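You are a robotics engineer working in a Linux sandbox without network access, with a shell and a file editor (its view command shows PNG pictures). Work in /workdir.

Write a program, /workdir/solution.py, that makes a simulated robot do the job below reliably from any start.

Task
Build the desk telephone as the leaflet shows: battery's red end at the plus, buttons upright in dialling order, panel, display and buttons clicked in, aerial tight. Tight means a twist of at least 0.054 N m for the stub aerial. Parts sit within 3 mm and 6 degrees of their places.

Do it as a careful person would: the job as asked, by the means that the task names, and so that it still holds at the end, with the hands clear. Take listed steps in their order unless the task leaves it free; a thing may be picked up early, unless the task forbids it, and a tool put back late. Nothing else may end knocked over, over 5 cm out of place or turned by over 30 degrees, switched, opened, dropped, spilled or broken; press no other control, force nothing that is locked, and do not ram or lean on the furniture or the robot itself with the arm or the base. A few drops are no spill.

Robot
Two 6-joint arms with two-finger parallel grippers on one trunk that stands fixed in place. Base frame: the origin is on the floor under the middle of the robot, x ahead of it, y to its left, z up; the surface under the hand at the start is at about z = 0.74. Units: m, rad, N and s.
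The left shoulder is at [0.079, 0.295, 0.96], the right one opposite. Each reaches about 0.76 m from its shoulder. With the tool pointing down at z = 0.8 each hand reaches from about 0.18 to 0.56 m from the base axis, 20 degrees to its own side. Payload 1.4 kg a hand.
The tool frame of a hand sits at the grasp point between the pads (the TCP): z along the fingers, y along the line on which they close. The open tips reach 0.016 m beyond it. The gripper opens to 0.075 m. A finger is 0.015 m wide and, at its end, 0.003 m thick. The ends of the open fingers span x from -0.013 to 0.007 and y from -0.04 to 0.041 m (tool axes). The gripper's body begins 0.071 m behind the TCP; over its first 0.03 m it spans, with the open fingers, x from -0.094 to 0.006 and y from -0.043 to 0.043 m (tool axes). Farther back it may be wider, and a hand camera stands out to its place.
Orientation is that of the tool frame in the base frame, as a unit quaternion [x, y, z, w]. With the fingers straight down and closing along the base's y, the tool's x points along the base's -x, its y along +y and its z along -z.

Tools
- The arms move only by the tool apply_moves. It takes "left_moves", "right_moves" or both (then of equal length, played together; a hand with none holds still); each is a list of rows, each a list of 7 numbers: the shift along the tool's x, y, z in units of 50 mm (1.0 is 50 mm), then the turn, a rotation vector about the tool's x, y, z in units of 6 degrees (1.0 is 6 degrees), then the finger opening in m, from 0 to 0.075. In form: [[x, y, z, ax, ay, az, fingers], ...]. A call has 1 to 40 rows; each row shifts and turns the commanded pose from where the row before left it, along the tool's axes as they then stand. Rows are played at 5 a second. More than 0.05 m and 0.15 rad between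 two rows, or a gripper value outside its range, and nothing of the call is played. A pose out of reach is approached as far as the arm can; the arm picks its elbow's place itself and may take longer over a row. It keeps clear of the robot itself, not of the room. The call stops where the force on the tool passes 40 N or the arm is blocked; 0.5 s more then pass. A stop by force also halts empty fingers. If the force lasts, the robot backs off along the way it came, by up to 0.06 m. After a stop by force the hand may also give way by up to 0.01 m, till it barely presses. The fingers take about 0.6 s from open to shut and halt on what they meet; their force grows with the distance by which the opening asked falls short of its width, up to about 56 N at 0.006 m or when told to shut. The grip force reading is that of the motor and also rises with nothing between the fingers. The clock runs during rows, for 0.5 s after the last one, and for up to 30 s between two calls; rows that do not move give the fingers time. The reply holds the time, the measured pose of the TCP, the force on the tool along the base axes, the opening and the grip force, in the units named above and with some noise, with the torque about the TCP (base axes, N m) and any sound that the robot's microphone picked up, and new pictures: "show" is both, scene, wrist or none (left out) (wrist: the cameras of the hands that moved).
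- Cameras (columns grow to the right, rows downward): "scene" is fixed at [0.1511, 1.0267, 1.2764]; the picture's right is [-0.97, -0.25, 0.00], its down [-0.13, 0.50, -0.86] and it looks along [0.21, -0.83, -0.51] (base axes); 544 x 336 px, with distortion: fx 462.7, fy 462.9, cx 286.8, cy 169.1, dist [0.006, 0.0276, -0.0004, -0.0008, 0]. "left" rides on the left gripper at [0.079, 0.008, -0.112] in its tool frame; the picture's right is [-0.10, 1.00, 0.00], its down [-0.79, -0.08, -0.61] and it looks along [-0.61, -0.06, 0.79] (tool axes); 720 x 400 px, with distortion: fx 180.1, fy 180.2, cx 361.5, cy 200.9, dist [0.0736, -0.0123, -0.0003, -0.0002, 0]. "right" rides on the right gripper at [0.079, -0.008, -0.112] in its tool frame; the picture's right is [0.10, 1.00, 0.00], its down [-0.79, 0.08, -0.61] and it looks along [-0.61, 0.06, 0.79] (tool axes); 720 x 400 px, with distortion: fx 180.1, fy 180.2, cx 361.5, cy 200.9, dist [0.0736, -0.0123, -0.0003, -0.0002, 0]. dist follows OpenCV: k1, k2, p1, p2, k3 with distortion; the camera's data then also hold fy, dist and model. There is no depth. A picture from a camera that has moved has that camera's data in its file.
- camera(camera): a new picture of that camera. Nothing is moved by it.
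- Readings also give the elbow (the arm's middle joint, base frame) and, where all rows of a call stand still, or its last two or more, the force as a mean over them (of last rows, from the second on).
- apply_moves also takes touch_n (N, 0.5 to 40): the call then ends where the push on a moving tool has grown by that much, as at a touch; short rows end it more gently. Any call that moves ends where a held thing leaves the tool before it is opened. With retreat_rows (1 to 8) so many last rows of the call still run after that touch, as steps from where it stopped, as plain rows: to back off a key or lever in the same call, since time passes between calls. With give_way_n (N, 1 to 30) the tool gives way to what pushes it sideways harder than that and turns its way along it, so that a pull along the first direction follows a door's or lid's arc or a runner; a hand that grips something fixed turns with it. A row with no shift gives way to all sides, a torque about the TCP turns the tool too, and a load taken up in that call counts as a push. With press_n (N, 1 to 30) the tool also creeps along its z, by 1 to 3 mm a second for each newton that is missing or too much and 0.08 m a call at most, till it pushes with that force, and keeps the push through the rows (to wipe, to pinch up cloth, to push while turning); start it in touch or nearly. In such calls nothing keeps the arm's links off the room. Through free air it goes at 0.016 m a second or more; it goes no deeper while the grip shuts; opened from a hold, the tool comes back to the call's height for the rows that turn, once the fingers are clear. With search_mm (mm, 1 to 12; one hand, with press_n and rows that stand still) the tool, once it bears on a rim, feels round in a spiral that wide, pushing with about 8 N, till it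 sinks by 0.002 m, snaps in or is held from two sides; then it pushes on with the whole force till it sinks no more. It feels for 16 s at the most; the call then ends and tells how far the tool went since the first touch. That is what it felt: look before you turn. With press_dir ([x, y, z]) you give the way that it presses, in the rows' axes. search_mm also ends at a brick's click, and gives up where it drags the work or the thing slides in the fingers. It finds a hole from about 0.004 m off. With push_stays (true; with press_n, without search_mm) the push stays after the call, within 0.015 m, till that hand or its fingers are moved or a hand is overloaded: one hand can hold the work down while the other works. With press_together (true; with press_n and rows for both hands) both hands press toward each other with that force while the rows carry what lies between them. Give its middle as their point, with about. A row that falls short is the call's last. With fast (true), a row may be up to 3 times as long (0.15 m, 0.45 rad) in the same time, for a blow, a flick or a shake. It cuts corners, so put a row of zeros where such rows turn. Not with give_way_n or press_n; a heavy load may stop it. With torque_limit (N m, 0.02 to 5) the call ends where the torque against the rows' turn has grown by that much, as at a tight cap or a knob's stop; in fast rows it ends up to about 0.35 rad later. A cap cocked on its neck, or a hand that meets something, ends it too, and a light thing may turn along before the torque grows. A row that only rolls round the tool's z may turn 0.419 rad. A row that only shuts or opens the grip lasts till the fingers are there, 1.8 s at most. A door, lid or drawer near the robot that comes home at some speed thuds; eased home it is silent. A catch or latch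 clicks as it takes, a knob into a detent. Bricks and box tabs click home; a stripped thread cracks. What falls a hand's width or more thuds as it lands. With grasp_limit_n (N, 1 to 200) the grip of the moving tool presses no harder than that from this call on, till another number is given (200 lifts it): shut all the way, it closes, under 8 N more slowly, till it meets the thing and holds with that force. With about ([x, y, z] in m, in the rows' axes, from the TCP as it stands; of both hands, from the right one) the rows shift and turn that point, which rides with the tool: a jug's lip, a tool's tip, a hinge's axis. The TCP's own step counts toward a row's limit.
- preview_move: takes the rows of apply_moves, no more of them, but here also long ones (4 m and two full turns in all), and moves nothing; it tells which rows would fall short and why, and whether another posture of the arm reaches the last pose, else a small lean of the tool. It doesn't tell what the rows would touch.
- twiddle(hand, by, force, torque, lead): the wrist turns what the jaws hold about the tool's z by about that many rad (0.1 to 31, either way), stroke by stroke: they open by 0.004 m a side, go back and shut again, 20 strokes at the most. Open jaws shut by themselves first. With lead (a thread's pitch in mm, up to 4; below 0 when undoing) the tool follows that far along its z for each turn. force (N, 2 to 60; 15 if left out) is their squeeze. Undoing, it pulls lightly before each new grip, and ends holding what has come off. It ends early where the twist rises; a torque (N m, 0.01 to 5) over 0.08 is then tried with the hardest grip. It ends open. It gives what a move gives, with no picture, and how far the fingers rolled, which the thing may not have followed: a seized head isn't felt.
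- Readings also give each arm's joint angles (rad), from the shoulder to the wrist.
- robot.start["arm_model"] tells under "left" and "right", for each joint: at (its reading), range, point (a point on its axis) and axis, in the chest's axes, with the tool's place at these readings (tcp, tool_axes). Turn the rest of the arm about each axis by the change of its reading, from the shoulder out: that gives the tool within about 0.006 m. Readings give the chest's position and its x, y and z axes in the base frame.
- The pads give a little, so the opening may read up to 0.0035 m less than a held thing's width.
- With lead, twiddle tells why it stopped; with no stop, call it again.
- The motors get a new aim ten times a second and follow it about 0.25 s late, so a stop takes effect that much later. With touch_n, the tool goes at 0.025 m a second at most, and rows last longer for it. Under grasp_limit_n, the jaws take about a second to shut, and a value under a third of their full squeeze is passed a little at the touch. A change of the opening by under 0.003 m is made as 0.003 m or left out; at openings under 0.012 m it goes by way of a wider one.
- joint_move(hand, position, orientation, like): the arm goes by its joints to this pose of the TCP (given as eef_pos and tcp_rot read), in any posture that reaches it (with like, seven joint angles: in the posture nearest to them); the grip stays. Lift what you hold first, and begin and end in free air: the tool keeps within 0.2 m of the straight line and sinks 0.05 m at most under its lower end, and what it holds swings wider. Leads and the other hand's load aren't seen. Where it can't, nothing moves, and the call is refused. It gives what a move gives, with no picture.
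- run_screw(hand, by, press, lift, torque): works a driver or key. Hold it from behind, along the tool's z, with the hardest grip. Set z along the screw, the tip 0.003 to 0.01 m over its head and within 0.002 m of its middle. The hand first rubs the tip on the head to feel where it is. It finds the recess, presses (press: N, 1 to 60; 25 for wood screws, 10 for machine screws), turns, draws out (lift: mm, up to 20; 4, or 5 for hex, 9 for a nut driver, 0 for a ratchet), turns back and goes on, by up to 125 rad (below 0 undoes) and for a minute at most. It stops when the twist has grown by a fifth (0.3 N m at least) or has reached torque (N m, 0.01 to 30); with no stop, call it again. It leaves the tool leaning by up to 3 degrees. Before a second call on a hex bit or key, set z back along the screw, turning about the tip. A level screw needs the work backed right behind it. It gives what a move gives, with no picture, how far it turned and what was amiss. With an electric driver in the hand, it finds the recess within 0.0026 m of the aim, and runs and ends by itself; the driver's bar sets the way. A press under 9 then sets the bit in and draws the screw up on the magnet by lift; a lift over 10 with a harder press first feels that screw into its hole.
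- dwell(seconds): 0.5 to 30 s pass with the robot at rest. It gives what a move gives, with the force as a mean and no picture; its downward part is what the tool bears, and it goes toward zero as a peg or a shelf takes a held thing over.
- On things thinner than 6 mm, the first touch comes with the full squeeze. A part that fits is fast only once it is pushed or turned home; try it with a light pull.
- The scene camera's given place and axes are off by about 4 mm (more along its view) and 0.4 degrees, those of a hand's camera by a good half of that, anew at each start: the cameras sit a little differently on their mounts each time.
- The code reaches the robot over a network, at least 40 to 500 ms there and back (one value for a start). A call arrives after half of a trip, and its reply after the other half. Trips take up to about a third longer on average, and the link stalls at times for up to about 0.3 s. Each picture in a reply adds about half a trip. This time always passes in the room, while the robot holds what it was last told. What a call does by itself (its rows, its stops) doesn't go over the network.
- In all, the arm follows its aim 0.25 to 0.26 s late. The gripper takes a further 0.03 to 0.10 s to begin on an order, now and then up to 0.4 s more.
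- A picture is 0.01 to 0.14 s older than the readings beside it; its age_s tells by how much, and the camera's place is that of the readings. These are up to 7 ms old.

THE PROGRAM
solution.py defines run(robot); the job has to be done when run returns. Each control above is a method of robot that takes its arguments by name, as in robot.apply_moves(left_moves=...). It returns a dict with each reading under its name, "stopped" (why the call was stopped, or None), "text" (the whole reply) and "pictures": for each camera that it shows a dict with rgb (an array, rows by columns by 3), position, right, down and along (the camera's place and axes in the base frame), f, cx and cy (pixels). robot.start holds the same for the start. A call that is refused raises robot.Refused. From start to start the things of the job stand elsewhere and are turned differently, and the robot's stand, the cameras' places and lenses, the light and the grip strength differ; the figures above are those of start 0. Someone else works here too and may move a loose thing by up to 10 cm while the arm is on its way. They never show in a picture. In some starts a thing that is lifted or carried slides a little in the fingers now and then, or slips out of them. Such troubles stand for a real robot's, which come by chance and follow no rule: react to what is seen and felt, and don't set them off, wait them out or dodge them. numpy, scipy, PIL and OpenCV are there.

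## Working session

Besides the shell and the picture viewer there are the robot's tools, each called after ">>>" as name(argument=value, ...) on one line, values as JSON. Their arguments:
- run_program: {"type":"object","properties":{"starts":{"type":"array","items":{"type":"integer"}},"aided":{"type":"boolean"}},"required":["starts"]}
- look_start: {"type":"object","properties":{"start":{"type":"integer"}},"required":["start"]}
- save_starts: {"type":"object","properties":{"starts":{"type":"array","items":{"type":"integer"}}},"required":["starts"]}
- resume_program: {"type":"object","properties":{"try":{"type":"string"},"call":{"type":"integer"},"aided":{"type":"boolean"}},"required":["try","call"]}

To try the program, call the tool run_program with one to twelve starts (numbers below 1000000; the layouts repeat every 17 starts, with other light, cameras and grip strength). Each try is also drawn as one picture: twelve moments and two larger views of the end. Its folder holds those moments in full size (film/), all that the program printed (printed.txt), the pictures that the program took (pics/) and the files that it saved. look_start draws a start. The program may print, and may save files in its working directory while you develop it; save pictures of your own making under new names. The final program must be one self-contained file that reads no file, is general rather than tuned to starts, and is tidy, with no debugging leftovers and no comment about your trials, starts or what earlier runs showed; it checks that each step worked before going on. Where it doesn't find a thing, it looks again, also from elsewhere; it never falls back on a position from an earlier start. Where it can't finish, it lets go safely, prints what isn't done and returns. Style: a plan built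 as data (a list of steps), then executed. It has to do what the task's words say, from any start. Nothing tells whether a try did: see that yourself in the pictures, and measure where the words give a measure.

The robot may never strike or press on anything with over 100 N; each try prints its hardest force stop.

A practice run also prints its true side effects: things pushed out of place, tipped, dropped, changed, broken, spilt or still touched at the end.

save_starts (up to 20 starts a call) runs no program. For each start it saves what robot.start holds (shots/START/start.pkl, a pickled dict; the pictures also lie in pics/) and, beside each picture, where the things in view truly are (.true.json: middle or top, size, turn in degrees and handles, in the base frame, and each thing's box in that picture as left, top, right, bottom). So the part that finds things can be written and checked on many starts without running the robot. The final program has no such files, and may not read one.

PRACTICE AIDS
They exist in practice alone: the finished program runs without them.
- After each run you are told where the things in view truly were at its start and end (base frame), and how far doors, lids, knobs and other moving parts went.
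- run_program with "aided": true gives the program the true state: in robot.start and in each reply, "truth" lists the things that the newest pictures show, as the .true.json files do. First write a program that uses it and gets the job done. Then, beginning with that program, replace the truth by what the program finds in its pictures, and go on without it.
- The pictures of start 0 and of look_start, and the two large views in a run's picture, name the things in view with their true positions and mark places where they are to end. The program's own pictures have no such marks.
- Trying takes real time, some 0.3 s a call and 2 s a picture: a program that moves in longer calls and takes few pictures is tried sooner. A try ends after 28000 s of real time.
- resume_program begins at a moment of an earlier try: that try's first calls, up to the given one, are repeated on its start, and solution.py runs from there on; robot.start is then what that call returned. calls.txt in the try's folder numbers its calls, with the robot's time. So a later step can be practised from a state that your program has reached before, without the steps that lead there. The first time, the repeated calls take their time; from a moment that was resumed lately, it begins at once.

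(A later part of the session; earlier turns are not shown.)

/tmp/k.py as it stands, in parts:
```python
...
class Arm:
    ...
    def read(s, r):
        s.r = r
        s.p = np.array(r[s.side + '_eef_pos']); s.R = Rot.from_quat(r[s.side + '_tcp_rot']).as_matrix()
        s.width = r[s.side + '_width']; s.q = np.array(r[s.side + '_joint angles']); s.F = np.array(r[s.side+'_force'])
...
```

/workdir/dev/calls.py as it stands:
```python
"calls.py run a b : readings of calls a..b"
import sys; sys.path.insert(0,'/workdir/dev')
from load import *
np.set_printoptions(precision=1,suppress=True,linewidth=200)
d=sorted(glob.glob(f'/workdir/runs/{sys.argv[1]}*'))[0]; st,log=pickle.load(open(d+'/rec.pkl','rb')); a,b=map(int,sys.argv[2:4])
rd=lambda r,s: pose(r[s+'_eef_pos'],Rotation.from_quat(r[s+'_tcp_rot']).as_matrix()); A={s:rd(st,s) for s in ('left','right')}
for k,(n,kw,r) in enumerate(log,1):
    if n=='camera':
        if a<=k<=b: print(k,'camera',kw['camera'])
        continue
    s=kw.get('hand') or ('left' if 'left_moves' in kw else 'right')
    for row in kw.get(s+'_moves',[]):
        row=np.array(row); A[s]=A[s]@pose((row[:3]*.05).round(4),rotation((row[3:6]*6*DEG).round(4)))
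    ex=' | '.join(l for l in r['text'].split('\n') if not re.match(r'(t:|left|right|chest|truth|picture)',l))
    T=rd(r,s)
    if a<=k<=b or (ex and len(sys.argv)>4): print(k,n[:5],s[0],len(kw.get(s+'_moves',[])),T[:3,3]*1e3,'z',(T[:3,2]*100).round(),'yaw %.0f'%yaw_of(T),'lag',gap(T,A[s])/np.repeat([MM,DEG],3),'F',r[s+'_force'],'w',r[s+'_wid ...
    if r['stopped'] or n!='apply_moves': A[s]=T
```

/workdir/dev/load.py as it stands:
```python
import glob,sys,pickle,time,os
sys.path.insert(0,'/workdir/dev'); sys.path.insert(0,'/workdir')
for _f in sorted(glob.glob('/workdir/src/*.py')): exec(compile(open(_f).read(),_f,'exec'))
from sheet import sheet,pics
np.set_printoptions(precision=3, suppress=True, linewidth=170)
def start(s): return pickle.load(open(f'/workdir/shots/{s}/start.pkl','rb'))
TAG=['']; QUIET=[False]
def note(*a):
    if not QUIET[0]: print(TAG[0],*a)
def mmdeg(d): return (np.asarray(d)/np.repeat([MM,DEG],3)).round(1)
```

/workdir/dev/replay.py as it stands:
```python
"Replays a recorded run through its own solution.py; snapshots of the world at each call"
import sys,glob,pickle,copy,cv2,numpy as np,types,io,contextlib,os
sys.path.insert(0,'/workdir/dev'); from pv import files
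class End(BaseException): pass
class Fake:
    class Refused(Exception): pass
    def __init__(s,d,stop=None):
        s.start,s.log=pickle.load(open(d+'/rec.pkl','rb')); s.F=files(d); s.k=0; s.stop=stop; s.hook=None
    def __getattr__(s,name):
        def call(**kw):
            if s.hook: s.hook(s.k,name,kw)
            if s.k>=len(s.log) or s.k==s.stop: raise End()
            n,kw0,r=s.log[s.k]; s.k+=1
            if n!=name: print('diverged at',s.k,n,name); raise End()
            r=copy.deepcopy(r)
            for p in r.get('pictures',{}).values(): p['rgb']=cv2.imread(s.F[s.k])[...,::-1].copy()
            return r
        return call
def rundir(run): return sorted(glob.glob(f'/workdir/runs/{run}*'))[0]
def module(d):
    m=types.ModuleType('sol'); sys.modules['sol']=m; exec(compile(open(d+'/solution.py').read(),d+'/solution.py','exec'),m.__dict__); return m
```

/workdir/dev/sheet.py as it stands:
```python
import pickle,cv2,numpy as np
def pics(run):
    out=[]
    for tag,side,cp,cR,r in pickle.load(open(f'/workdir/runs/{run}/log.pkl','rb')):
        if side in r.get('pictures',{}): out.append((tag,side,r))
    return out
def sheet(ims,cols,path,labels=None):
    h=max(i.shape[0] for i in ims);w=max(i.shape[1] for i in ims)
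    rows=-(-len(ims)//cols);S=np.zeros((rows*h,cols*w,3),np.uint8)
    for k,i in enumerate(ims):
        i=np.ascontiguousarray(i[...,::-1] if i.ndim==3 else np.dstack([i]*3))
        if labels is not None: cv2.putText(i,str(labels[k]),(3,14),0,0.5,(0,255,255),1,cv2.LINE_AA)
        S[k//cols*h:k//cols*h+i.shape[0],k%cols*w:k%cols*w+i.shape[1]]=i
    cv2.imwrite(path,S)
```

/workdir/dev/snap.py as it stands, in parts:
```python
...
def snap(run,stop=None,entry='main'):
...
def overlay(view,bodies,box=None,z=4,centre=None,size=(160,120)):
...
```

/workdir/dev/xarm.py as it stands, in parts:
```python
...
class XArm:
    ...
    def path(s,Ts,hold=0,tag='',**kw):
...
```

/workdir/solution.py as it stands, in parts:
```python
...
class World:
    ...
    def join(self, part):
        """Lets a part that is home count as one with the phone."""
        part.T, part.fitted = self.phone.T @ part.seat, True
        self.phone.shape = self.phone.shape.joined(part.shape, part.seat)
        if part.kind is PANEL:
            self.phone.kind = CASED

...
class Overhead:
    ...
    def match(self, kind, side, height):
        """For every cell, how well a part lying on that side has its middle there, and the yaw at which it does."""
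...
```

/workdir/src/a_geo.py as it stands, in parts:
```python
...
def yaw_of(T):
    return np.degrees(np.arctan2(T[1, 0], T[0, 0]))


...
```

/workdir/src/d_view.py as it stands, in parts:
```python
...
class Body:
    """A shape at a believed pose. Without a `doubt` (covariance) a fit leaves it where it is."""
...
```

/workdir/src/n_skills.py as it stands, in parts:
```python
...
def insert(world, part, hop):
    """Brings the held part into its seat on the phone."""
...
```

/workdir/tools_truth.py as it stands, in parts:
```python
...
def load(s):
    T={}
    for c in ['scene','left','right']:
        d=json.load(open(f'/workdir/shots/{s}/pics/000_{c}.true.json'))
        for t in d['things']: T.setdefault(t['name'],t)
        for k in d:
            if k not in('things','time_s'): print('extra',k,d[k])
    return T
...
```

>>> run_program(starts=[54,57,59,51])

```text
start 54: the program ran to its end; ended at 480 s after 239 calls; force stops 0; side effects: dp aerial is still touched; picture: runs/020_start54/film.png
truly, at the start (base frame, m): telephone base middle [0.507, 0.075, 0.758], turned 158.0 degrees; phone cell pack middle [0.521, 0.404, 0.752], turned -23.0 degrees; round loudspeaker middle [0.44, 0.477, 0.753], turned -159.0 degrees; main circuit board middle [0.648, -0.125, 0.759], turned -90.0 degrees; cordless handset middle [0.619, 0.472, 0.764], turned -19.0 degrees; keypad panel middle [0.515, 0.28, 0.758], turned -90.0 degrees; display unit middle [0.659, -0.239, 0.755], turned -96.0 degrees; number one button middle [0.428, -0.218, 0.753], turned -85.0 degrees; number two button middle [0.531, -0.124, 0.753], turned 75.0 degrees; number three button middle [0.408, -0.132, 0.754], turned -91.0 degrees; number four button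 middle [0.542, -0.23, 0.753], turned -115.0 degrees; number five button middle [0.46, -0.132, 0.754], turned -97.0 degrees; number six button middle [0.586, -0.082, 0.753], turned 174.0 degrees; call button middle [0.46, -0.08, 0.754], turned -87.0 degrees; number seven button middle [0.512, -0.184, 0.754], turned -96.0 degrees; number eight button middle [0.343, -0.003, 0.75], turned 164.0 degrees
truly, at the end (base frame, m): telephone base middle [0.457, 0.109, 0.758], turned -180.0 degrees; phone cell pack middle [0.521, 0.404, 0.752], turned -23.0 degrees; round loudspeaker middle [0.44, 0.477, 0.753], turned -159.0 degrees; main circuit board middle [0.648, -0.125, 0.759], turned -90.0 degrees; cordless handset middle [0.619, 0.472, 0.764], turned -19.0 degrees; keypad panel middle [0.428, 0.109, 0.778], turned -180.0 degrees; display unit middle [0.442, 0.049, 0.789], turned -180.0 degrees; number one button middle [0.428, -0.218, 0.753], turned -85.0 degrees; number two button middle [0.531, -0.124, 0.753], turned 75.0 degrees; number three button middle [0.408, -0.132, 0.754], turned -91.0 degrees; number four button middle [0.542, -0.23, 0.753], turned -115.0 degrees; number five button middle [0.46, -0.132, 0.754], turned -97.0 degrees; number six button middle [0.586, -0.082, 0.753], turned 174.0 degrees; call button middle [0.382, 0.095, 0.781], turned -180.0 degrees; number seven button middle [0.512, -0.184, 0.754], turned -96.0 degrees; number eight button middle [0.342, -0.002, 0.747], turned 164.0 degrees
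Looking for the display.
Trouble on the way to fit the display: the display is not where it was.
Looking for the display.
halt at 239 right
calls 239 cpu 87

start 57: the program ran to its end; ended at 552 s after 263 calls; force stops 0; side effects: dp aerial is still touched; picture: runs/020_start57/film.png
truly, at the start (base frame, m): telephone base middle [0.365, 0.08, 0.758], turned -90.0 degrees; phone cell pack middle [0.465, 0.479, 0.752], turned 137.0 degrees; round loudspeaker middle [0.211, 0.512, 0.753], turned -23.0 degrees; main circuit board middle [0.498, -0.125, 0.759], turned -90.0 degrees; cordless handset middle [0.334, 0.402, 0.764], turned 92.0 degrees; keypad panel middle [0.365, 0.28, 0.758], turned -90.0 degrees; display unit middle [0.479, -0.312, 0.755], turned 9.0 degrees; number one button middle [0.258, -0.236, 0.754], turned -94.0 degrees; number two button middle [0.362, -0.132, 0.754], turned -86.0 degrees; number three button middle [0.258, -0.132, 0.754], turned -91.0 degrees; number four button middle [0.362, -0.236, 0.754], turned -89.0 degrees; number five button middle [0.31, -0.132, 0.754], turned -97.0 degrees; number six button middle [0.43, -0.088, 0.753], turned 103.0 degrees; call button middle [0.28, -0.039, 0.753], turned 12.0 degrees; number seven button middle [0.362, -0.184, 0.754], turned -96.0 degrees; number eight button middle [0.202, -0.107, 0.752], turned -43.0 degrees
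truly, at the end (base frame, m): telephone base middle [0.365, 0.08, 0.758], turned -90.0 degrees; phone cell pack middle [0.465, 0.479, 0.752], turned 137.0 degrees; round loudspeaker middle [0.211, 0.514, 0.752], turned -24.0 degrees; main circuit board middle [0.498, -0.125, 0.759], turned -90.0 degrees; cordless handset middle [0.334, 0.402, 0.764], turned 92.0 degrees; keypad panel middle [0.365, 0.051, 0.778], turned -90.0 degrees; display unit middle [0.425, 0.065, 0.789], turned -90.0 degrees; number one button middle [0.258, -0.236, 0.754], turned -94.0 degrees; number two button middle [0.362, -0.132, 0.754], turned -86.0 degrees; number three button middle [0.258, -0.132, 0.754], turned -91.0 degrees; number four button middle [0.362, -0.236, 0.754], turned -89.0 degrees; number five button middle [0.31, -0.132, 0.754], turned -97.0 degrees; number six button middle [0.43, -0.088, 0.753], turned 103.0 degrees; call button middle [0.379, 0.005, 0.781], turned -90.0 degrees; number seven button middle [0.362, -0.184, 0.754], turned -96.0 degrees; number eight button middle [0.202, -0.107, 0.752], turned -43.0 degrees
Trouble on the way to screw on the aerial: the aerial does not go in.
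halt at 263 right
calls 263 cpu 91

start 59: the program ran to its end; ended at 753 s after 302 calls; force stops 0; side effects: none; picture: runs/020_start59/film.png
truly, at the start (base frame, m): telephone base middle [0.44, -0.032, 0.758], turned -176.0 degrees; phone cell pack middle [0.395, 0.295, 0.752], turned -51.0 degrees; round loudspeaker middle [0.495, 0.417, 0.751], turned 0.0 degrees; main circuit board middle [0.648, -0.225, 0.759], turned -90.0 degrees; cordless handset middle [0.515, 0.298, 0.764], turned -90.0 degrees; keypad panel middle [0.515, 0.18, 0.758], turned -90.0 degrees; display unit middle [0.625, -0.35, 0.755], turned -75.0 degrees; number one button middle [0.408, -0.336, 0.754], turned -94.0 degrees; number two button middle [0.512, -0.232, 0.754], turned -86.0 degrees; number three button middle [0.424, -0.22, 0.753], turned -33.0 degrees; number four button middle [0.546, -0.328, 0.753], turned 2.0 degrees; number five button middle [0.46, -0.232, 0.754], turned -97.0 degrees; number six button middle [0.589, -0.149, 0.753], turned -163.0 degrees; call button middle [0.46, -0.18, 0.754], turned -87.0 degrees; number seven button middle [0.5, -0.28, 0.753], turned 111.0 degrees; number eight button middle [0.362, -0.177, 0.753], turned -82.0 degrees
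truly, at the end (base frame, m): telephone base middle [0.475, -0.131, 0.769], turned -150.0 degrees; phone cell pack middle [0.395, 0.295, 0.752], turned -51.0 degrees; round loudspeaker middle [0.495, 0.417, 0.751], turned 0.0 degrees; main circuit board middle [0.648, -0.225, 0.759], turned -90.0 degrees; cordless handset middle [0.515, 0.298, 0.764], turned -90.0 degrees; keypad panel middle [0.45, -0.143, 0.79], turned -150.0 degrees; display unit middle [0.493, -0.187, 0.805], turned -150.0 degrees; number one button middle [0.408, -0.336, 0.754], turned -94.0 degrees; number three button middle [0.424, -0.22, 0.753], turned -33.0 degrees; number four button middle [0.546, -0.328, 0.753], turned 2.0 degrees; number five button middle [0.46, -0.232, 0.754], turned -97.0 degrees; number six button middle [0.594, -0.141, 0.753], turned -174.0 degrees; number eight button middle [0.362, -0.177, 0.753], turned -82.0 degrees; number nine button middle [0.46, -0.336, 0.754], turned -83.0 degrees; hash button middle [0.408, -0.284, 0.754], turned -84.0 degrees; stub aerial middle [0.565, -0.365, 0.78], turned -90.0 degrees
Trouble on the way to fit the display: the display is not where it was.
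Looking for the display.
Trouble on the way to fit the display: no hand can get at the display.
Looking for the display.
Trouble on the way to fit the display: the right arm was held up: stopped in row 1 (right hand): the held thing left the tool; the commanded pose is now the measured one.
Trouble on the way to fit the display: the base is not where it was.
Trouble on the way to fit the display: something is in the right hand's way.
Trouble on the way to fit the display: something is in the right hand's way.
Looking for the base.
Looking for the button 1.
Looking for the button *.
Trouble on the way to screw on the aerial: can't find the base.
Trouble on the way to screw on the aerial: the display is no longer seen in the fingers.
Trouble on the way to screw on the aerial: the display is no longer seen in the fingers.
Trouble on the way to screw on the aerial: the display is no longer seen in the fingers.
Trouble on the way to screw on the aerial: the display is no longer seen in the fingers.
Trouble on the way to screw on the aerial: the display is no longer seen in the fingers.
Not done: fit the display; fit button call; screw on the aerial
calls 302 cpu 145

start 51: the program ran to its end; ended at 404 s after 175 calls; force stops 4, the hardest at 56 N; side effects: none; picture: runs/020_start51/film.png
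truly, at the start (base frame, m): telephone base middle [0.381, 0.135, 0.758], turned -94.0 degrees; phone cell pack middle [0.211, 0.363, 0.752], turned -109.0 degrees; round loudspeaker middle [0.425, 0.558, 0.753], turned -55.0 degrees; main circuit board middle [0.498, -0.075, 0.759], turned -90.0 degrees; cordless handset middle [0.365, 0.448, 0.764], turned -90.0 degrees; keypad panel middle [0.365, 0.33, 0.758], turned -90.0 degrees; display unit middle [0.509, -0.261, 0.755], turned -55.0 degrees; number one button middle [0.273, -0.199, 0.753], turned -132.0 degrees; number two button middle [0.344, -0.098, 0.753], turned 53.0 degrees; number three button middle [0.231, -0.085, 0.753], turned -68.0 degrees; number four button middle [0.364, -0.175, 0.753], turned 78.0 degrees; number five button middle [0.31, -0.082, 0.754], turned -97.0 degrees; number six button middle [0.414, -0.03, 0.754], turned -82.0 degrees; call button middle [0.324, 0.002, 0.753], turned 57.0 degrees; number seven button middle [0.38, -0.123, 0.753], turned 91.0 degrees; number eight button middle [0.232, 0.058, 0.753], turned 148.0 degrees
truly, at the end (base frame, m): telephone base middle [0.44, 0.212, 0.758], turned 0.0 degrees; phone cell pack middle [0.211, 0.363, 0.752], turned -109.0 degrees; round loudspeaker middle [0.425, 0.558, 0.753], turned -55.0 degrees; main circuit board middle [0.498, -0.075, 0.759], turned -90.0 degrees; cordless handset middle [0.365, 0.448, 0.764], turned -90.0 degrees; keypad panel middle [0.469, 0.212, 0.778], turned 0.0 degrees; display unit middle [0.445, 0.272, 0.794], turned 0.0 degrees; number one button middle [0.273, -0.199, 0.753], turned -132.0 degrees; number two button middle [0.344, -0.098, 0.753], turned 53.0 degrees; number three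 button middle [0.231, -0.085, 0.753], turned -68.0 degrees; number four button middle [0.364, -0.175, 0.753], turned 78.0 degrees; number five button middle [0.31, -0.082, 0.754], turned -97.0 degrees; number six button middle [0.414, -0.03, 0.754], turned -82.0 degrees; call button middle [0.324, 0.002, 0.753], turned 57.0 degrees; number seven button middle [0.38, -0.123, 0.753], turned 91.0 degrees; number eight button middle [0.232, 0.058, 0.753], turned 148.0 degrees
Trouble on the way to fit the display: the left arm was held up: stopped in row 1 (left hand): the held thing left the tool; the commanded pose is now the measured one.
Trouble on the way to fit the display: the base is not where it was.
Trouble on the way to fit the display: the left arm was held up: stopped in row 3 (left hand): the force on the tool passed its limit at 49 N (the readings are from after the stop); the commanded pose is now the measured one.
Trouble on the way to fit the display: the left arm was held up: stopped in row 2 (left hand): the force on the tool passed its limit at 56 N (the readings are from after the stop); the commanded pose is now the measured one.
Trouble on the way to fit the display: the left arm was held up: stopped in row 2 (left hand): the force on the tool passed its limit at 48 N (the readings are from after the stop); the commanded pose is now the measured one.
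Trouble on the way to fit the display: the left arm was held up: stopped in row 3 (left hand): the force on the tool passed its limit at 40 N (the readings are from after the stop); the commanded pose is now the measured one.
Looking for the base.
Trouble on the way to screw on the aerial: the aerial is not where it was.
Trouble on the way to screw on the aerial: the display is no longer seen in the fingers.
Trouble on the way to screw on the aerial: the display is no longer seen in the fingers.
Trouble on the way to screw on the aerial: the display is no longer seen in the fingers.
Trouble on the way to screw on the aerial: the display is no longer seen in the fingers.
Trouble on the way to screw on the aerial: the display is no longer seen in the fingers.
Not done: fit the display; fit button call; screw on the aerial
calls 175 cpu 93
```

```bash
cd /workdir; cat dev/n.sh; dev/n.sh 020_start51 60 150 | cut -c1-200 | head -90
```

```text
#!/bin/bash
# n.sh run a b [all]
awk -v a=$2 -v b=$3 '{n=substr($1,2)+0} n>=a&&n<=b' /workdir/runs/$1*/notes.txt | { if [ -z "$4" ]; then grep -v "seen mat"; else cat; fi; } | sed 's/np.float64//g; s/  */ /g' | cut -c1-${W:-200}
#60 grip [-0.4 0.5 0. -0.1 -0.1 -0.2] w 30.9 sup 0.80 [-0.5 -0. -0.2 0. -0.3 -0.1] sz 0.68
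#63 held 0.77 -> 0.78 [-0.2 -0. -0. -0. 0.1 -0.1]
#65 put z 0.1 2.56 tilt 0
#68 lies 0.85 [ 0.8 0.3 0.2 -0. 0. -0.1]
#68 hop display 0.11 None [0 0]
#71 take display left lean 0 sup 0.83 [-0.1 1.2 -0.1 0.6 0. -0.3]
#75 grip [ 1.1 -0.2 0.2 -0. 0.3 -0.2] w 30.9 sup 0.81 [ 0.2 -0. 0.3 0.1 0. 0. ] sz 0.48
#78 held 0.77 -> 0.80 [ 0.1 0. 0.2 0. 0.4 -0.2]
#78 sight off [-2.6 1.9 23.4 -0.1 0.3 -0.4] push -1.48
#80 held 0.77 -> 0.80 [-0.2 0. 0.4 -0. 0.1 -0.3]
#80 sight off [ 0.6 0.5 19.8 -0.2 0. -0.1] push 0.75
#83 settled in 3 [ 0.2 0.2 -0.2 -0.2 -0.2 0. ]
#84 kin [ 0.1 0.6 4.4 -0.2 -0.2 0. ] 
#85 press 1.6 [-0.46, -0.03, 1.58] [436.4 119.2 809.7] 
#86 press 3.1 [0.97, 0.27, 4.28] [435.6 118.6 807.5] 
#87 press 4.6 [-0.21, 0.5, 4.39] [435.6 118.1 807.2] 
#88 press 6.1 [-0.61, 0.74, 5.49] [435.5 117.7 807. ] 
#89 held 0.79 -> 0.80 [ 0.4 -0. -0.2 0.1 0.4 0. ]
#89 sight off [-0.2 -0.9 0.8 -0.4 -0.1 -0.1] push 6.07
#90 press 4.0 [-1.11, 2.01, 13.53] [435.3 117.9 805.8] 
#91 press 7.5 [-2.61, 3.28, 17.9] [435.3 118.2 804.1] heard: snap
#94 TROUBLE fit the display the left arm was held up: stopped in row 1 (left hand): the held thing left the tool; the commanded pose is now the measured one
#96 hop display 0.21 None [0 0]
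#98 take display left lean 1 sup 0.90 [-0.1 -0. 0.2 -0.3 -0.1 0.2]
#102 grip [ 0.3 -0.1 0.1 0.3 0.4 -0.5] w 30.9 sup 0.82 [ 0.3 -0. 0.2 -0. -0.1 -0.3] sz 0.35
#105 held 0.81 -> 0.80 [ 0. -0. 0.2 0. 0.2 -0. ]
#105 TROUBLE fit the display the base is not where it was
#108 held 0.77 -> 0.81 [ 0.4 0. -0.2 0. 1.5 0.1]
#109 TROUBLE fit the display the left arm was held up: stopped in row 3 (left hand): the force on the tool passed its limit at 49 N (the readings are from after the stop); the commanded pose is now th
#112 held 0.74 -> 0.80 [ 0.3 0.1 -0.8 0. 1.3 0.2]
#113 TROUBLE fit the display the left arm was held up: stopped in row 2 (left hand): the force on the tool passed its limit at 56 N (the readings are from after the stop); the commanded pose is now th
#116 held 0.54 -> 0.78 [ 1.1 0.1 -2.8 -0.1 5.1 0.3]
#117 TROUBLE fit the display the left arm was held up: stopped in row 2 (left hand): the force on the tool passed its limit at 48 N (the readings are from after the stop); the commanded pose is now th
#119 TROUBLE fit the display the left arm was held up: stopped in row 3 (left hand): the force on the tool passed its limit at 40 N (the readings are from after the stop); the commanded pose is now th
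#121 check base 0.05 [-0.48 -0.84 0.43]
#127 base 0.44/0.51 0.20/0.25 0.15/0.13 0.12/0.35
#127 hop aerial 4.13 23 [0 0]
#130 take aerial right lean 3 sup 0.75 [-0.5 0.9 -0.1 -0.1 0.2 -0.5]
#135 grip [0.6 0.1 0.6 0.1 0.1 0.2] w 12.4 sup 0.62 [0.1 0.1 0.2 0. 0. 0.3] sz 0.38
#138 held 0.81 -> 0.82 [-0.2 0. 0.2 0. 0.1 0.1]
#140 put z -0.5 1.19 tilt 93
#143 lies 0.76 [-0.8 0.2 -0.1 -0.1 -0. 0.2]
#143 hop aerial 2.44 9 [0 0]
#145 take aerial right lean 37 sup 0.85 [-0. 0.4 -0. -0. 0.1 0.3]
#149 grip [ 1. 0.9 1. -0.6 0.5 -0.2] w 12.2 sup 0.76 [ 0.7 0.4 0.3 -0.2 0. 0.2] sz 0.45
```

```bash
cd /workdir/dev; python calls.py 020_start51 88 96 | cut -c1-330; ./n.sh 020_start59 120 200 | grep -n "TROUBLE\|snap\|done\|press" | cut -c1-200; grep -h "done\|snap" ../runs/020_start5[47]/notes.txt | cut -c1-160
```

```text
88 apply l 4 [437.6 108.4 810.9] z [   5.   -5. -100.] yaw -96 lag [-2.5 -1.5  4.1 -0.3  0.4 -0.6] F [-0.4, 0.8, 5.7] w 0.0309 
89 apply l 1 [437.6 108.4 810.9] z [   5.   -5. -100.] yaw -96 lag [-2.5 -1.5  4.1 -0.3  0.4 -0.6] F [-1.0, 1.2, 6.8] w 0.0309 
90 apply l 4 [437.4 108.6 809.7] z [   5.   -6. -100.] yaw -96 lag [-2.7 -1.3  6.9 -0.5  0.5 -0.5] F [-0.4, 0.3, 14.4] w 0.0309 
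91 apply l 4 [437.4 109.  808. ] z [   4.   -6. -100.] yaw -96 lag [-2.7 -1.   8.7 -0.6  0.5 -0.5] F [-3.5, 3.6, 17.7] w 0.0309 heard: snap
92 apply l 3 [437.6 108.7 809.5] z [   4.   -6. -100.] yaw -96 lag [-0.4 -0.5  3.5 -0.3  0.1 -0.3] F [-1.6, 1.5, 8.2] w 0.0309 
93 apply l 3 [437.6 109.  807.7] z [   4.   -6. -100.] yaw -96 lag [-0.4 -0.2  1.7 -0.3  0.1 -0.1] F [2.8, 0.2, 4.2] w 0.0396 
94 apply l 1 [437.1 108.7 835.3] z [   5.   -6. -100.] yaw -96 lag [-0.4 -0.2 -2.6 -0.1 -0.1 -0.1] F [-0.2, 0.7, -1.5] w 0.038 stopped in row 1 (left hand): the held thing left the tool; the commanded pose is now the measured one
95 apply l 3 [436.6 108.9 834.7] z [   4.   -6. -100.] yaw -96 lag [-0.5  0.2 -0.6  0.1  0.2  0.1] F [0.9, 0.1, -1.1] w 0.0459 
96 apply l 1 [441.7 106.8 873.3] z [   6.   -7. -100.] yaw -96 lag [ 5.1 -2.2 -1.9 -0.4 -1.2 -0.1] F [1.2, 0.7, -1.5] w 0.0459 
17:#159 press 1.5 [1.49, -1.21, 5.79] [503. -46.2 813.8] 
20:#161 press 4.0 [-2.47, -3.88, 5.73] [502.8 -47.1 809.8] 
21:#162 press 8.0 [-0.79, -3.08, 10.38] [502.6 -47.2 808.6] 
22:#163 press 12.0 [-0.64, -1.71, 12.76] [502.7 -46.9 806. ] 
23:#164 press 15.7 [-1.84, -2.68, 15.95] [502.9 -47. 805.2] 
24:#165 press 18.4 [0.7, -2.6, 19.84] [502.3 -46.8 803.8] heard: snap
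25:#168 TROUBLE fit the display the right arm was held up: stopped in row 1 (right hand): the held thing left the tool; the commanded pose is now the measured one
30:#180 TROUBLE fit the display the base is not where it was
32:#183 TROUBLE fit the display something is in the right hand's way
34:#186 TROUBLE fit the display something is in the right hand's way
#71    done panel 0.73 [ 0.4 -0.7  0.6  0.  -0.   0.1] []
#80       press 15.3 [1.91, 0.17, 21.72] [438.3 111.1 792.4] heard: snap
#145    done display 0.85 [ 0.  -0.1 -0.   0.   0.3  0.2] []
#155       press 12.0 [-2.44, -2.13, 16.99] [453.   53.6 810.9] heard: snap
#182    done button call 0.80 [-0.2 -1.2  0.8  0.5 -1.   1.4] []
#189       press 4.0 [0.46, 0.15, 6.73] [392.5  97.4 804.5] heard: snap
#49       press 7.8 [1.27, -1.63, 16.32] [424.3  59.6 794.9] heard: snap
#53    done panel 0.62 [-0.2  0.1 -0.7 -0.   0.3  0.2] ['snap']
#101    done display 0.92 [ 0.2  0.7  1.2 -0.4  0.1  0. ] []
#110       press 15.8 [-0.38, -1.98, 20.95] [424.4  67.  809.3] heard: snap
#153       press 8.0 [1.38, 0.28, 11.23] [379.2   6.1 796.3] heard: snap
#157    done button call 0.78 [ 0.4  0.5 -1.   1.2 -0.8  1.2] ['snap']
```

```bash
cd /workdir/dev; ./n.sh 020_start54 80 128 all | cut -c1-170; echo; ./n.sh 020_start57 185 263 | grep -v " held " | cut -c1-130
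```

```text
#80 press 15.3 [1.91, 0.17, 21.72] [438.3 111.1 792.4] heard: snap
#84 seen mat 0.45 [ 2. -5.] cam [-1.9 1.4 1.5 -0.6 -0. -0.5] boar:77 disp:55 aeri:87 7:26 8:26 9:56 *:80 #:77 None
#84 take display right lean 39 sup 0.68 [-0.6 -0.3 -0.4 0. 0.6 -0.8]
#88 turn -45 -41.186599574613155 0.0307 0.032
#96 seen mat 0.85 [0. 0.] cam [-0.7 -0.6 -0.4 0. -0.1 0.2] boar:79 aeri:86 1:87 call:72 4:70 5:87 7:86 9:80 [ 0. 0. -0.]
#96 check button 7 0.86 [ 0. -0.12 0.03]
#98 seen mat 0.85 [0. 0.] cam [-0.6 -0.3 -0.5 -0.1 0.2 0.2] boar:83 aeri:85 1:85 2:92 3:83 call:76 4:68 5:90 7:93 8:97 9:84 [ 0. 0. -0.]
#98 check button 8 0.97 [ 0.21 -0.06 -0.21]
#100 seen mat 0.85 [0. 0.] cam [ 0.7 -2.1 0.7 0.1 -0.2 -0.2] boar:78 aeri:86 1:86 2:94 call:76 4:68 5:88 7:88 9:82 [ 0. 0. -0.]
#102 seen mat 0.80 [0. 0.] cam [-1.7 -2.2 -0.4 0.1 0. -0.2] boar:83 aeri:85 1:64 2:71 5:69 7:67 8:83 9:72 None
#104 seen mat 0.84 [0. 0.] cam [ 0.1 2. -0.1 -0. -0. 0.1] aeri:87 1:78 7:74 9:69 None
#104 display 0.60/0.62 0.09/0.12 0.09/0.10 0.08/0.27
#104 hop display 2.58 15 [0 0]
#106 seen mat 0.81 [1. 0.] cam [0.8 2.1 1.6 0.2 0.2 0.4] boar:81 disp:24 aeri:81 #:66 [ 0. 0. -0.]
#106 take display right lean 39 sup 0.24 [-1.4 0.3 0. 0. 0. 0.4]
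#106 TROUBLE fit the display the display is not where it was
#110 seen mat 0.83 [0. 0.] cam [-0.5 -1.4 0.9 -0.1 -0.1 -0.1] boar:82 disp:17 aeri:84 1:65 5:66 7:67 8:78 9:67 None
#110 check display 0.03 [-0.2 0.65 0.28]
#112 seen mat 0.89 [0. 0.] cam [-1.2 0.8 0.3 0. -0.1 0.3] boar:78 aeri:85 1:89 2:95 call:75 4:66 5:88 7:90 9:80 [ 0. 0. -0.]
#114 seen mat 0.83 [0. 0.] cam [-1. -0.6 0. 0. -0. -0.1] boar:83 aeri:85 1:62 5:67 7:72 8:79 9:71 None
#116 seen mat 0.89 [0. 0.] cam [ 0.7 0.7 -0.7 -0. 0.2 0.1] aeri:88 1:80 7:73 9:69 None
#116 display 0.45/0.58 0.13/0.13 0.13/0.23 0.11/0.19
#116 hop display 1.27 None [0 0]
#118 seen mat 0.82 [1. 0.] cam [0.1 0.4 0.9 0.2 0.3 0.3] boar:82 disp:87 aeri:79 8:95 9:84 #:74 [ 0. 0. -0.]
#118 take display right lean 29 sup 0.87 [-0.5 -0.1 -0.1 0.1 -0.3 0. ]
#122 seen mat 0.65 [0. 1.] cam [-0. 0.5 0.7 -0. 0.1 0.2] boar:76 disp:85 aeri:76 9:74 #:64 [ 0. 0. -0.]
#122 grip [ 0.1 -0.8 -0.2 0.1 -0.6 -0.1] w 30.7 sup 0.84 [-0.1 0. 0.4 0.1 -0.3 0. ] sz 0.44
#125 seen mat 0.34 [0. 1.] cam [-0.8 -0.2 -1. -0.3 0.1 0.1] base:77 2:66 3:78 4:79 6:65 [1. 0.3 0. ]
#125 held 0.82 -> 0.83 [-0. 0. -0.1 0. -0.1 0.1]
#125 sight off [-2.2 0.6 22.2 0.1 0. 0.7] push -1.36
#127 seen mat 0.34 [0. 1.] cam [-0.2 0.1 0.8 0.1 -0.1 0.1] base:78 2:67 3:76 4:78 6:64 [0.3 0.1 0.1]
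#127 held 0.82 -> 0.83 [-0. 0. -0. 0. -0.1 0.1]
#127 sight off [-1.6 -0.3 19.8 -0.1 0. 0.3] push -0.03

#186 lies 0.81 [ 1.1 0.3 -0.1 0. 0. -7.1]
#188 check button 9 0.70 [0.57 0.2 0.01]
#188 hop aerial 0.01 None [0 0]
#190 take aerial right lean 1 sup 0.67 [-0.1 -0.2 -0.1 0.3 -0.8 -0.3]
#194 grip [ 0.5 1. 0.8 0.1 0.3 -0.2] w 12.2 sup 0.58 [ 0. 0.5 0.1 -0.4 -0.2 -0. ] sz 0.32
#197 wide 0.43 [-0.3 -0.3 -0. 0.2 -0.3 0. ]
#197 sight off [-2.5 2.1 23.9 0.7 -0. -0.2] push -0.54
#199 sight off [-2.3 -1.9 13.1 -0.6 0.4 0. ] push -0.47
#201 settled in 2 [-0.2 0.5 -0.5 -0.6 0.4 0.2]
#202 kin [-0.8 -1. 5.8 -1. 0.2 0.4] 
#203 wide 0.35 [-0.1 -0.4 -0.3 0.3 -0.1 0. ]
#203 sight off [-0.4 0.7 5.9 -1.3 0.2 0.6] push 10.31
#206 wide 0.42 [-0.1 -0.2 0. 0.1 -0.1 0. ]
#206 sight off [ 0.6 -3.8 17.4 -0.3 -0.2 0. ] push 0.66
#210 settled in 4 [-0.3 0.4 1.3 -0.2 -0.2 0.2]
#211 kin [ 0.1 -0.9 5.5 -0.5 -0.4 0.1] 
#212 wide 0.36 [-0.1 -0.4 0.2 0.2 -0.1 0. ]
#212 sight off [ 1.2 -1.8 7.1 -0.4 -0.6 -0. ] push 8.7
#215 sight off [-1.5 -1.2 16.9 -0.2 0.4 -0.1] push 0.33
#218 settled in 3 [ 0.1 -0.2 -0.2 0.1 0.2 -0.2]
#219 kin [-0.5 -1.1 5.5 -0.1 0.2 -0.2] 
#220 wide 0.38 [ 0.1 -0.1 -0.8 0.1 0.3 0. ]
#220 sight off [-0.8 1.2 5.7 -0.2 0.3 0. ] push 8.68
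#223 sight off [-3.3 -2.5 15.1 -0.7 0.7 -0.1] push 0.24
#224 settled in 1 [ 0.6 0.2 -0.3 0. -0.1 -0.2]
#225 kin [-0.5 -0.7 5. -0.1 -0. -0.2] 
#226 wide 0.37 [ 0.5 -0.1 0.2 0.1 0.5 0. ]
#226 sight off [-0.3 -0.5 5.8 -0. -0.1 -0.1] push 7.06
#229 sight off [-1.1 -2.5 18.1 -0.4 0.2 -0.2] push 1.17
#232 settled in 3 [ 0.2 -0.1 -0.5 -0.4 0.1 -0.1]
#233 kin [-0.1 -0.7 5. -0.5 0. 0. ] 
#234 wide 0.41 [-0.3 -0.2 -0.2 0.2 -0.5 0. ]
#234 sight off [ 0.5 -1.3 5.5 -0.6 0. -0.1] push 9.22
#235 TROUBLE screw on the aerial the aerial does not go in
#240 put z -0.5 1.05 tilt 1
#243 lies 0.73 [ 1.2 -0.1 -0.2 -0.7 -0.2 0.7]
#245 hop aerial 0.01 None [0 0]
#247 take aerial right lean 0 sup 0.74 [-0.1 0.3 -0.1 -0.2 -0. 1.3]
#252 grip [-0.9 -1. -0.1 0.2 -0.2 -0.1] w 12.4 sup 0.64 [-0.4 0.2 -0. -0.1 0. -0. ] sz 0.30
#255 sight off [ 2.6 -1.7 23.8 -0.3 -0.4 -0.4] push -0.72
#257 wide 0.43 [-0.2 -0.2 0.1 0. -0.2 0. ]
#257 sight off [-0.2 -1.9 13.6 -0.2 -0. 0.3] push 0.94
#259 settled in 2 [-0. 0.6 0.5 -0.4 0.2 0.5]
#260 kin [-0.1 0.1 2.7 -0.5 0.2 0.4] 
#261 press 1.5 [1.23, 0.56, 7.03] [439.1 2.7 831.5] 
#262 wide 0.35 [-1. -0.4 0.2 0.3 -1.3 0. ]
#262 sight off [ 0.3 -0.1 3.1 -0.5 0.1 0.5] push 7.16
#263 HALT right [0.745, 0.899, 0.0, 1.121, 1.145, 1.555, -1.845]
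```

```bash
cd /workdir/dev; export OMP_NUM_THREADS=1 OPENBLAS_NUM_THREADS=1; cat > /tmp/s.py <<'E'
import sys; sys.path.insert(0,'/workdir/dev')
from snap import *
m,o=snap('020_start54',120)
for k in (84,104,106,110,116,118):
    T=o[k].T['display']; print(k,None if T is None else (T[:3,3].round(4),round(m.yaw_of(T),1)))
ims=[overlay(o[k].view,[m.Body(o[k].shape['display'],o[k].T['display'])] if o[k].T['display'] is not None else [],centre=o[118].T['display'][:3,3],z=3,size=(200,150)) for k in (96,100,104,106,110,118) if o[k].T['display'] is not None or 1]
cv2.imwrite('/tmp/a.png',np.vstack([np.hstack(ims[:3]),np.hstack(ims[3:])])[...,::-1])
E
time python /tmp/s.py
```

```text
Traceback (most recent call last):
  File "/tmp/s.py", line 5, in <module>
    T=o[k].T['display']; print(k,None if T is None else (T[:3,3].round(4),round(m.yaw_of(T),1)))
      ~^^^
KeyError: 84

real	0m1.712s
user	0m1.442s
sys	0m0.209s
```

View /tmp/a.png

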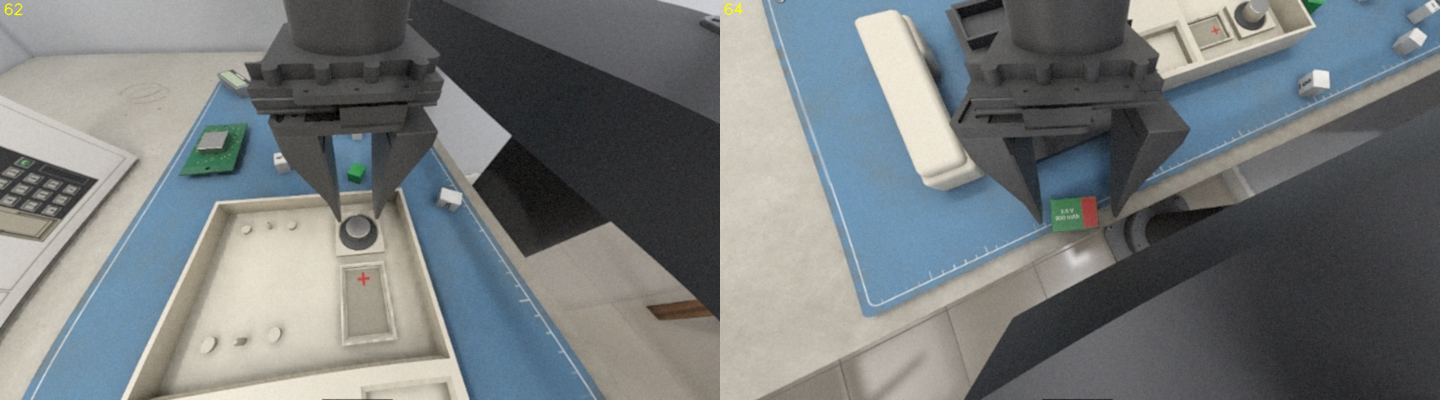

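```bash
cd /workdir/dev; cat pv.py; ls ../runs/020_start54/pics | head -8; ls ../runs/020_start54; head -5 ../runs/020_start54/calls.txt | cut -c1-200
```

```text
"pv.py run cols zoom x0,y0,w,h n n n ... : crops of a run's pictures by call number (turned upright); dN = overlay"
import sys,glob,cv2,numpy as np,pickle
sys.path.insert(0,'/workdir/dev'); from sheet import sheet
def files(d):
    fs=[f for f in sorted(glob.glob(f'{d}/pics/*.png'),key=lambda f:int(f.split('/')[-1].split('_')[0])) if not f.split('/')[-1].startswith('000_')]
    ns=[int(l.split()[0]) for l in open(f'{d}/calls.txt') if 'camera' in l]
    return dict(zip(ns,fs))
if __name__=='__main__':
    run,cols,z=sys.argv[1],int(sys.argv[2]),float(sys.argv[3]); x,y,w,h=map(int,sys.argv[4].split(',')); ims=[]
    d=glob.glob(f'/workdir/runs/{run}*')[0]; F=files(d)
    for n in sys.argv[5:]:
        if n[0]=='d':
            im=cv2.imread(glob.glob(f'{d}/dbg_{int(n[1:]):04d}.jpg')[0])[...,::-1]; im=cv2.resize(im[2*y:2*(y+h),2*x:2*(x+w)],None,fx=z/2,fy=z/2,interpolation=cv2.INTER_AREA if z<2 else cv2.INTER_CUBIC)
        else:
            im=cv2.imread(F[int(n)])[...,::-1]
            if 'scene' not in F[int(n)]: im=im[::-1,::-1]
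            im=cv2.resize(im[y:y+h,x:x+w],None,fx=z,fy=z,interpolation=cv2.INTER_CUBIC)
        ims.append((255*(im/255.)**.75).astype(np.uint8))
    sheet(ims,cols,'/tmp/a.png',sys.argv[5:])
000_left.json
000_left.png
000_right.json
000_right.png
000_scene.json
000_scene.png
004_left.json
004_left.png
calls.txt
film
film.png
notes.txt
pics
printed.txt
rec.pkl
solution.py
1 2.8 s apply_moves
2 5.2 s apply_moves
3 6.0 s apply_moves
4 9.1 s apply_moves
5 9.8 s apply_moves
```

```bash
cd /workdir/dev; export OMP_NUM_THREADS=1 OPENBLAS_NUM_THREADS=1; python - <<'E'
s=open('pv.py').read()
s=s.replace("""    ns=[int(l.split()[0]) for l in open(f'{d}/calls.txt') if 'camera' in l]
""","""    ns=[k for k,c in enumerate(pickle.load(open(d+'/rec.pkl','rb'))[1],1) for _ in c[2]['pictures']]
""")
open('pv.py','w').write(s)
E
time python /tmp/s.py
```

```text
84 (array([ 0.67, -0.24,  0.75]), np.float64(-97.1))
104 (array([ 0.68, -0.24,  0.75]), np.float64(177.6))
106 (array([ 0.68, -0.24,  0.75]), np.float64(177.6))
110 None
116 (array([ 0.65, -0.26,  0.75]), np.float64(178.2))
118 (array([ 0.65, -0.26,  0.75]), np.float64(178.2))
real	1m8.826s
user	1m6.772s
sys	0m4.068s
```

View /tmp/a.png

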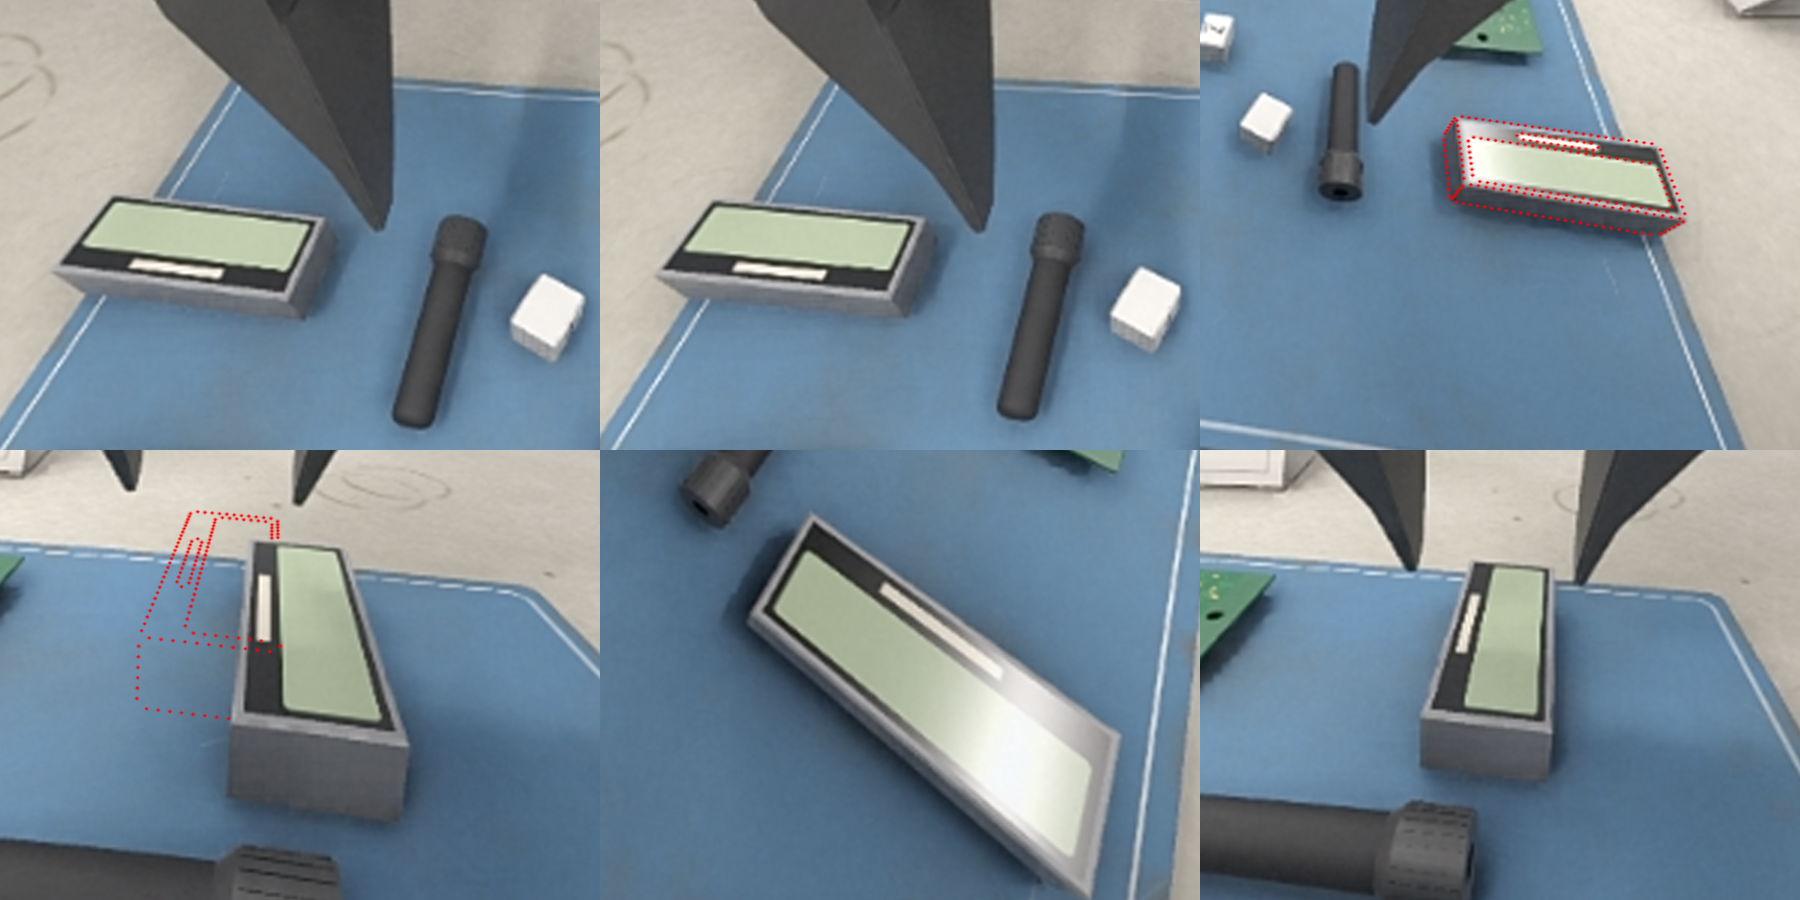

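```bash
cd /workdir; cat > dev/tw_lib.py <<'E'
import numpy as np, re
np.set_printoptions(precision=3,suppress=True,linewidth=200)
S='right'
def show(tag,r):
    ex=' | '.join(l for l in r['text'].split('\n') if not re.match(r'(t:|left|right|chest|truth|picture)',l))[:300]
    print(tag,'t',r['t'],'p',(np.array(r[S+'_eef_pos'])*1e3).round(1),'j7',r[S+'_joint angles'][-1],'w',r[S+'_width'],'g',r[S+'_grip_force'],'F',r[S+'_force'],'Tz',r[S+'_wrist_torque'][2],ex)
    return r
def mv(robot,rows,**k): return robot.apply_moves(**{S+'_moves':rows},**k)
E
cat dev/tw_lib.py > solution.py; cat >> solution.py <<'E'
def run(robot):
    show('start',robot.start)
    show('tw2',robot.twiddle(hand=S,by=2.0,force=10)); robot.camera(camera=S)
    show('tw6',robot.twiddle(hand=S,by=6.0,force=10)); robot.camera(camera=S)
    for k in range(2):
        show('tw6lead',robot.twiddle(hand=S,by=6.0,force=10,lead=1.0)); robot.camera(camera=S)
E
```

```text
(no output)
```

>>> resume_program(try="020_start57", call=263)

```text
start 57: the program ran to its end; ended at 638 s after 8 calls; force stops 0; side effects: dp aerial is still touched; picture: runs/021_start57/film.png
truly, at the start (base frame, m): telephone base middle [0.365, 0.08, 0.758], turned -90.0 degrees; phone cell pack middle [0.465, 0.479, 0.752], turned 137.0 degrees; round loudspeaker middle [0.211, 0.512, 0.753], turned -23.0 degrees; main circuit board middle [0.498, -0.125, 0.759], turned -90.0 degrees; cordless handset middle [0.334, 0.402, 0.764], turned 92.0 degrees; keypad panel middle [0.365, 0.28, 0.758], turned -90.0 degrees; display unit middle [0.479, -0.312, 0.755], turned 9.0 degrees; number one button middle [0.258, -0.236, 0.754], turned -94.0 degrees; number two button middle [0.362, -0.132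, 0.754], turned -86.0 degrees; number three button middle [0.258, -0.132, 0.754], turned -91.0 degrees; number four button middle [0.362, -0.236, 0.754], turned -89.0 degrees; number five button middle [0.31, -0.132, 0.754], turned -97.0 degrees; number six button middle [0.43, -0.088, 0.753], turned 103.0 degrees; call button middle [0.28, -0.039, 0.753], turned 12.0 degrees; number seven button middle [0.362, -0.184, 0.754], turned -96.0 degrees; number eight button middle [0.202, -0.107, 0.752], turned -43.0 degrees
truly, at the end (base frame, m): telephone base middle [0.369, 0.07, 0.758], turned -91.0 degrees; phone cell pack middle [0.465, 0.479, 0.752], turned 137.0 degrees; round loudspeaker middle [0.211, 0.514, 0.752], turned -24.0 degrees; main circuit board middle [0.498, -0.125, 0.759], turned -90.0 degrees; cordless handset middle [0.334, 0.402, 0.764], turned 92.0 degrees; keypad panel middle [0.369, 0.041, 0.778], turned -91.0 degrees; display unit middle [0.429, 0.053, 0.789], turned -91.0 degrees; number one button middle [0.258, -0.236, 0.754], turned -94.0 degrees; number two button middle [0.362, -0.132, 0.754], turned -86.0 degrees; number three button middle [0.258, -0.132, 0.754], turned -91.0 degrees; number four button middle [0.362, -0.236, 0.754], turned -89.0 degrees; number five button middle [0.31, -0.132, 0.754], turned -97.0 degrees; number six button middle [0.43, -0.088, 0.753], turned 103.0 degrees; call button middle [0.382, -0.006, 0.781], turned -91.0 degrees; number seven button middle [0.362, -0.184, 0.754], turned -96.0 degrees; number eight button middle [0.202, -0.107, 0.752], turned -43.0 degrees
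start t 551.5 p [439.5  -3.9 831.1] j7 -1.845 w 0.0122 g 49.9 F [2.4, 1.8, 6.6] Tz 0.0 
tw2 t 578.5 p [434.6 -10.2 822.1] j7 -0.168 w 0.0128 g 12.3 F [1.7, 2.3, -0.3] Tz 0.05 fingers rolled: 1.1 | strokes: 4 | stopped: the arm has no room for the strokes
tw6 t 605.6 p [438.5   2.7 820.5] j7 2.047 w 0.0126 g 11.8 F [3.1, 3.5, 0.9] Tz -0.03 fingers rolled: 1.972 | strokes: 5 | stopped: the arm has no room for the strokes
tw6lead t 622.0 p [439.5   1.3 817.3] j7 2.051 w 0.013 g 6.9 F [4.9, 3.5, 0.5] Tz 0.07 fingers rolled: 0.035 | strokes: 2 | stopped: the arm has no room for the strokes
tw6lead t 637.9 p [442.1   3.  820.1] j7 2.051 w 0.0126 g 12.7 F [4.3, 2.7, 0.1] Tz 0.02 fingers rolled: 0.035 | strokes: 2 | stopped: the arm has no room for the strokes
```

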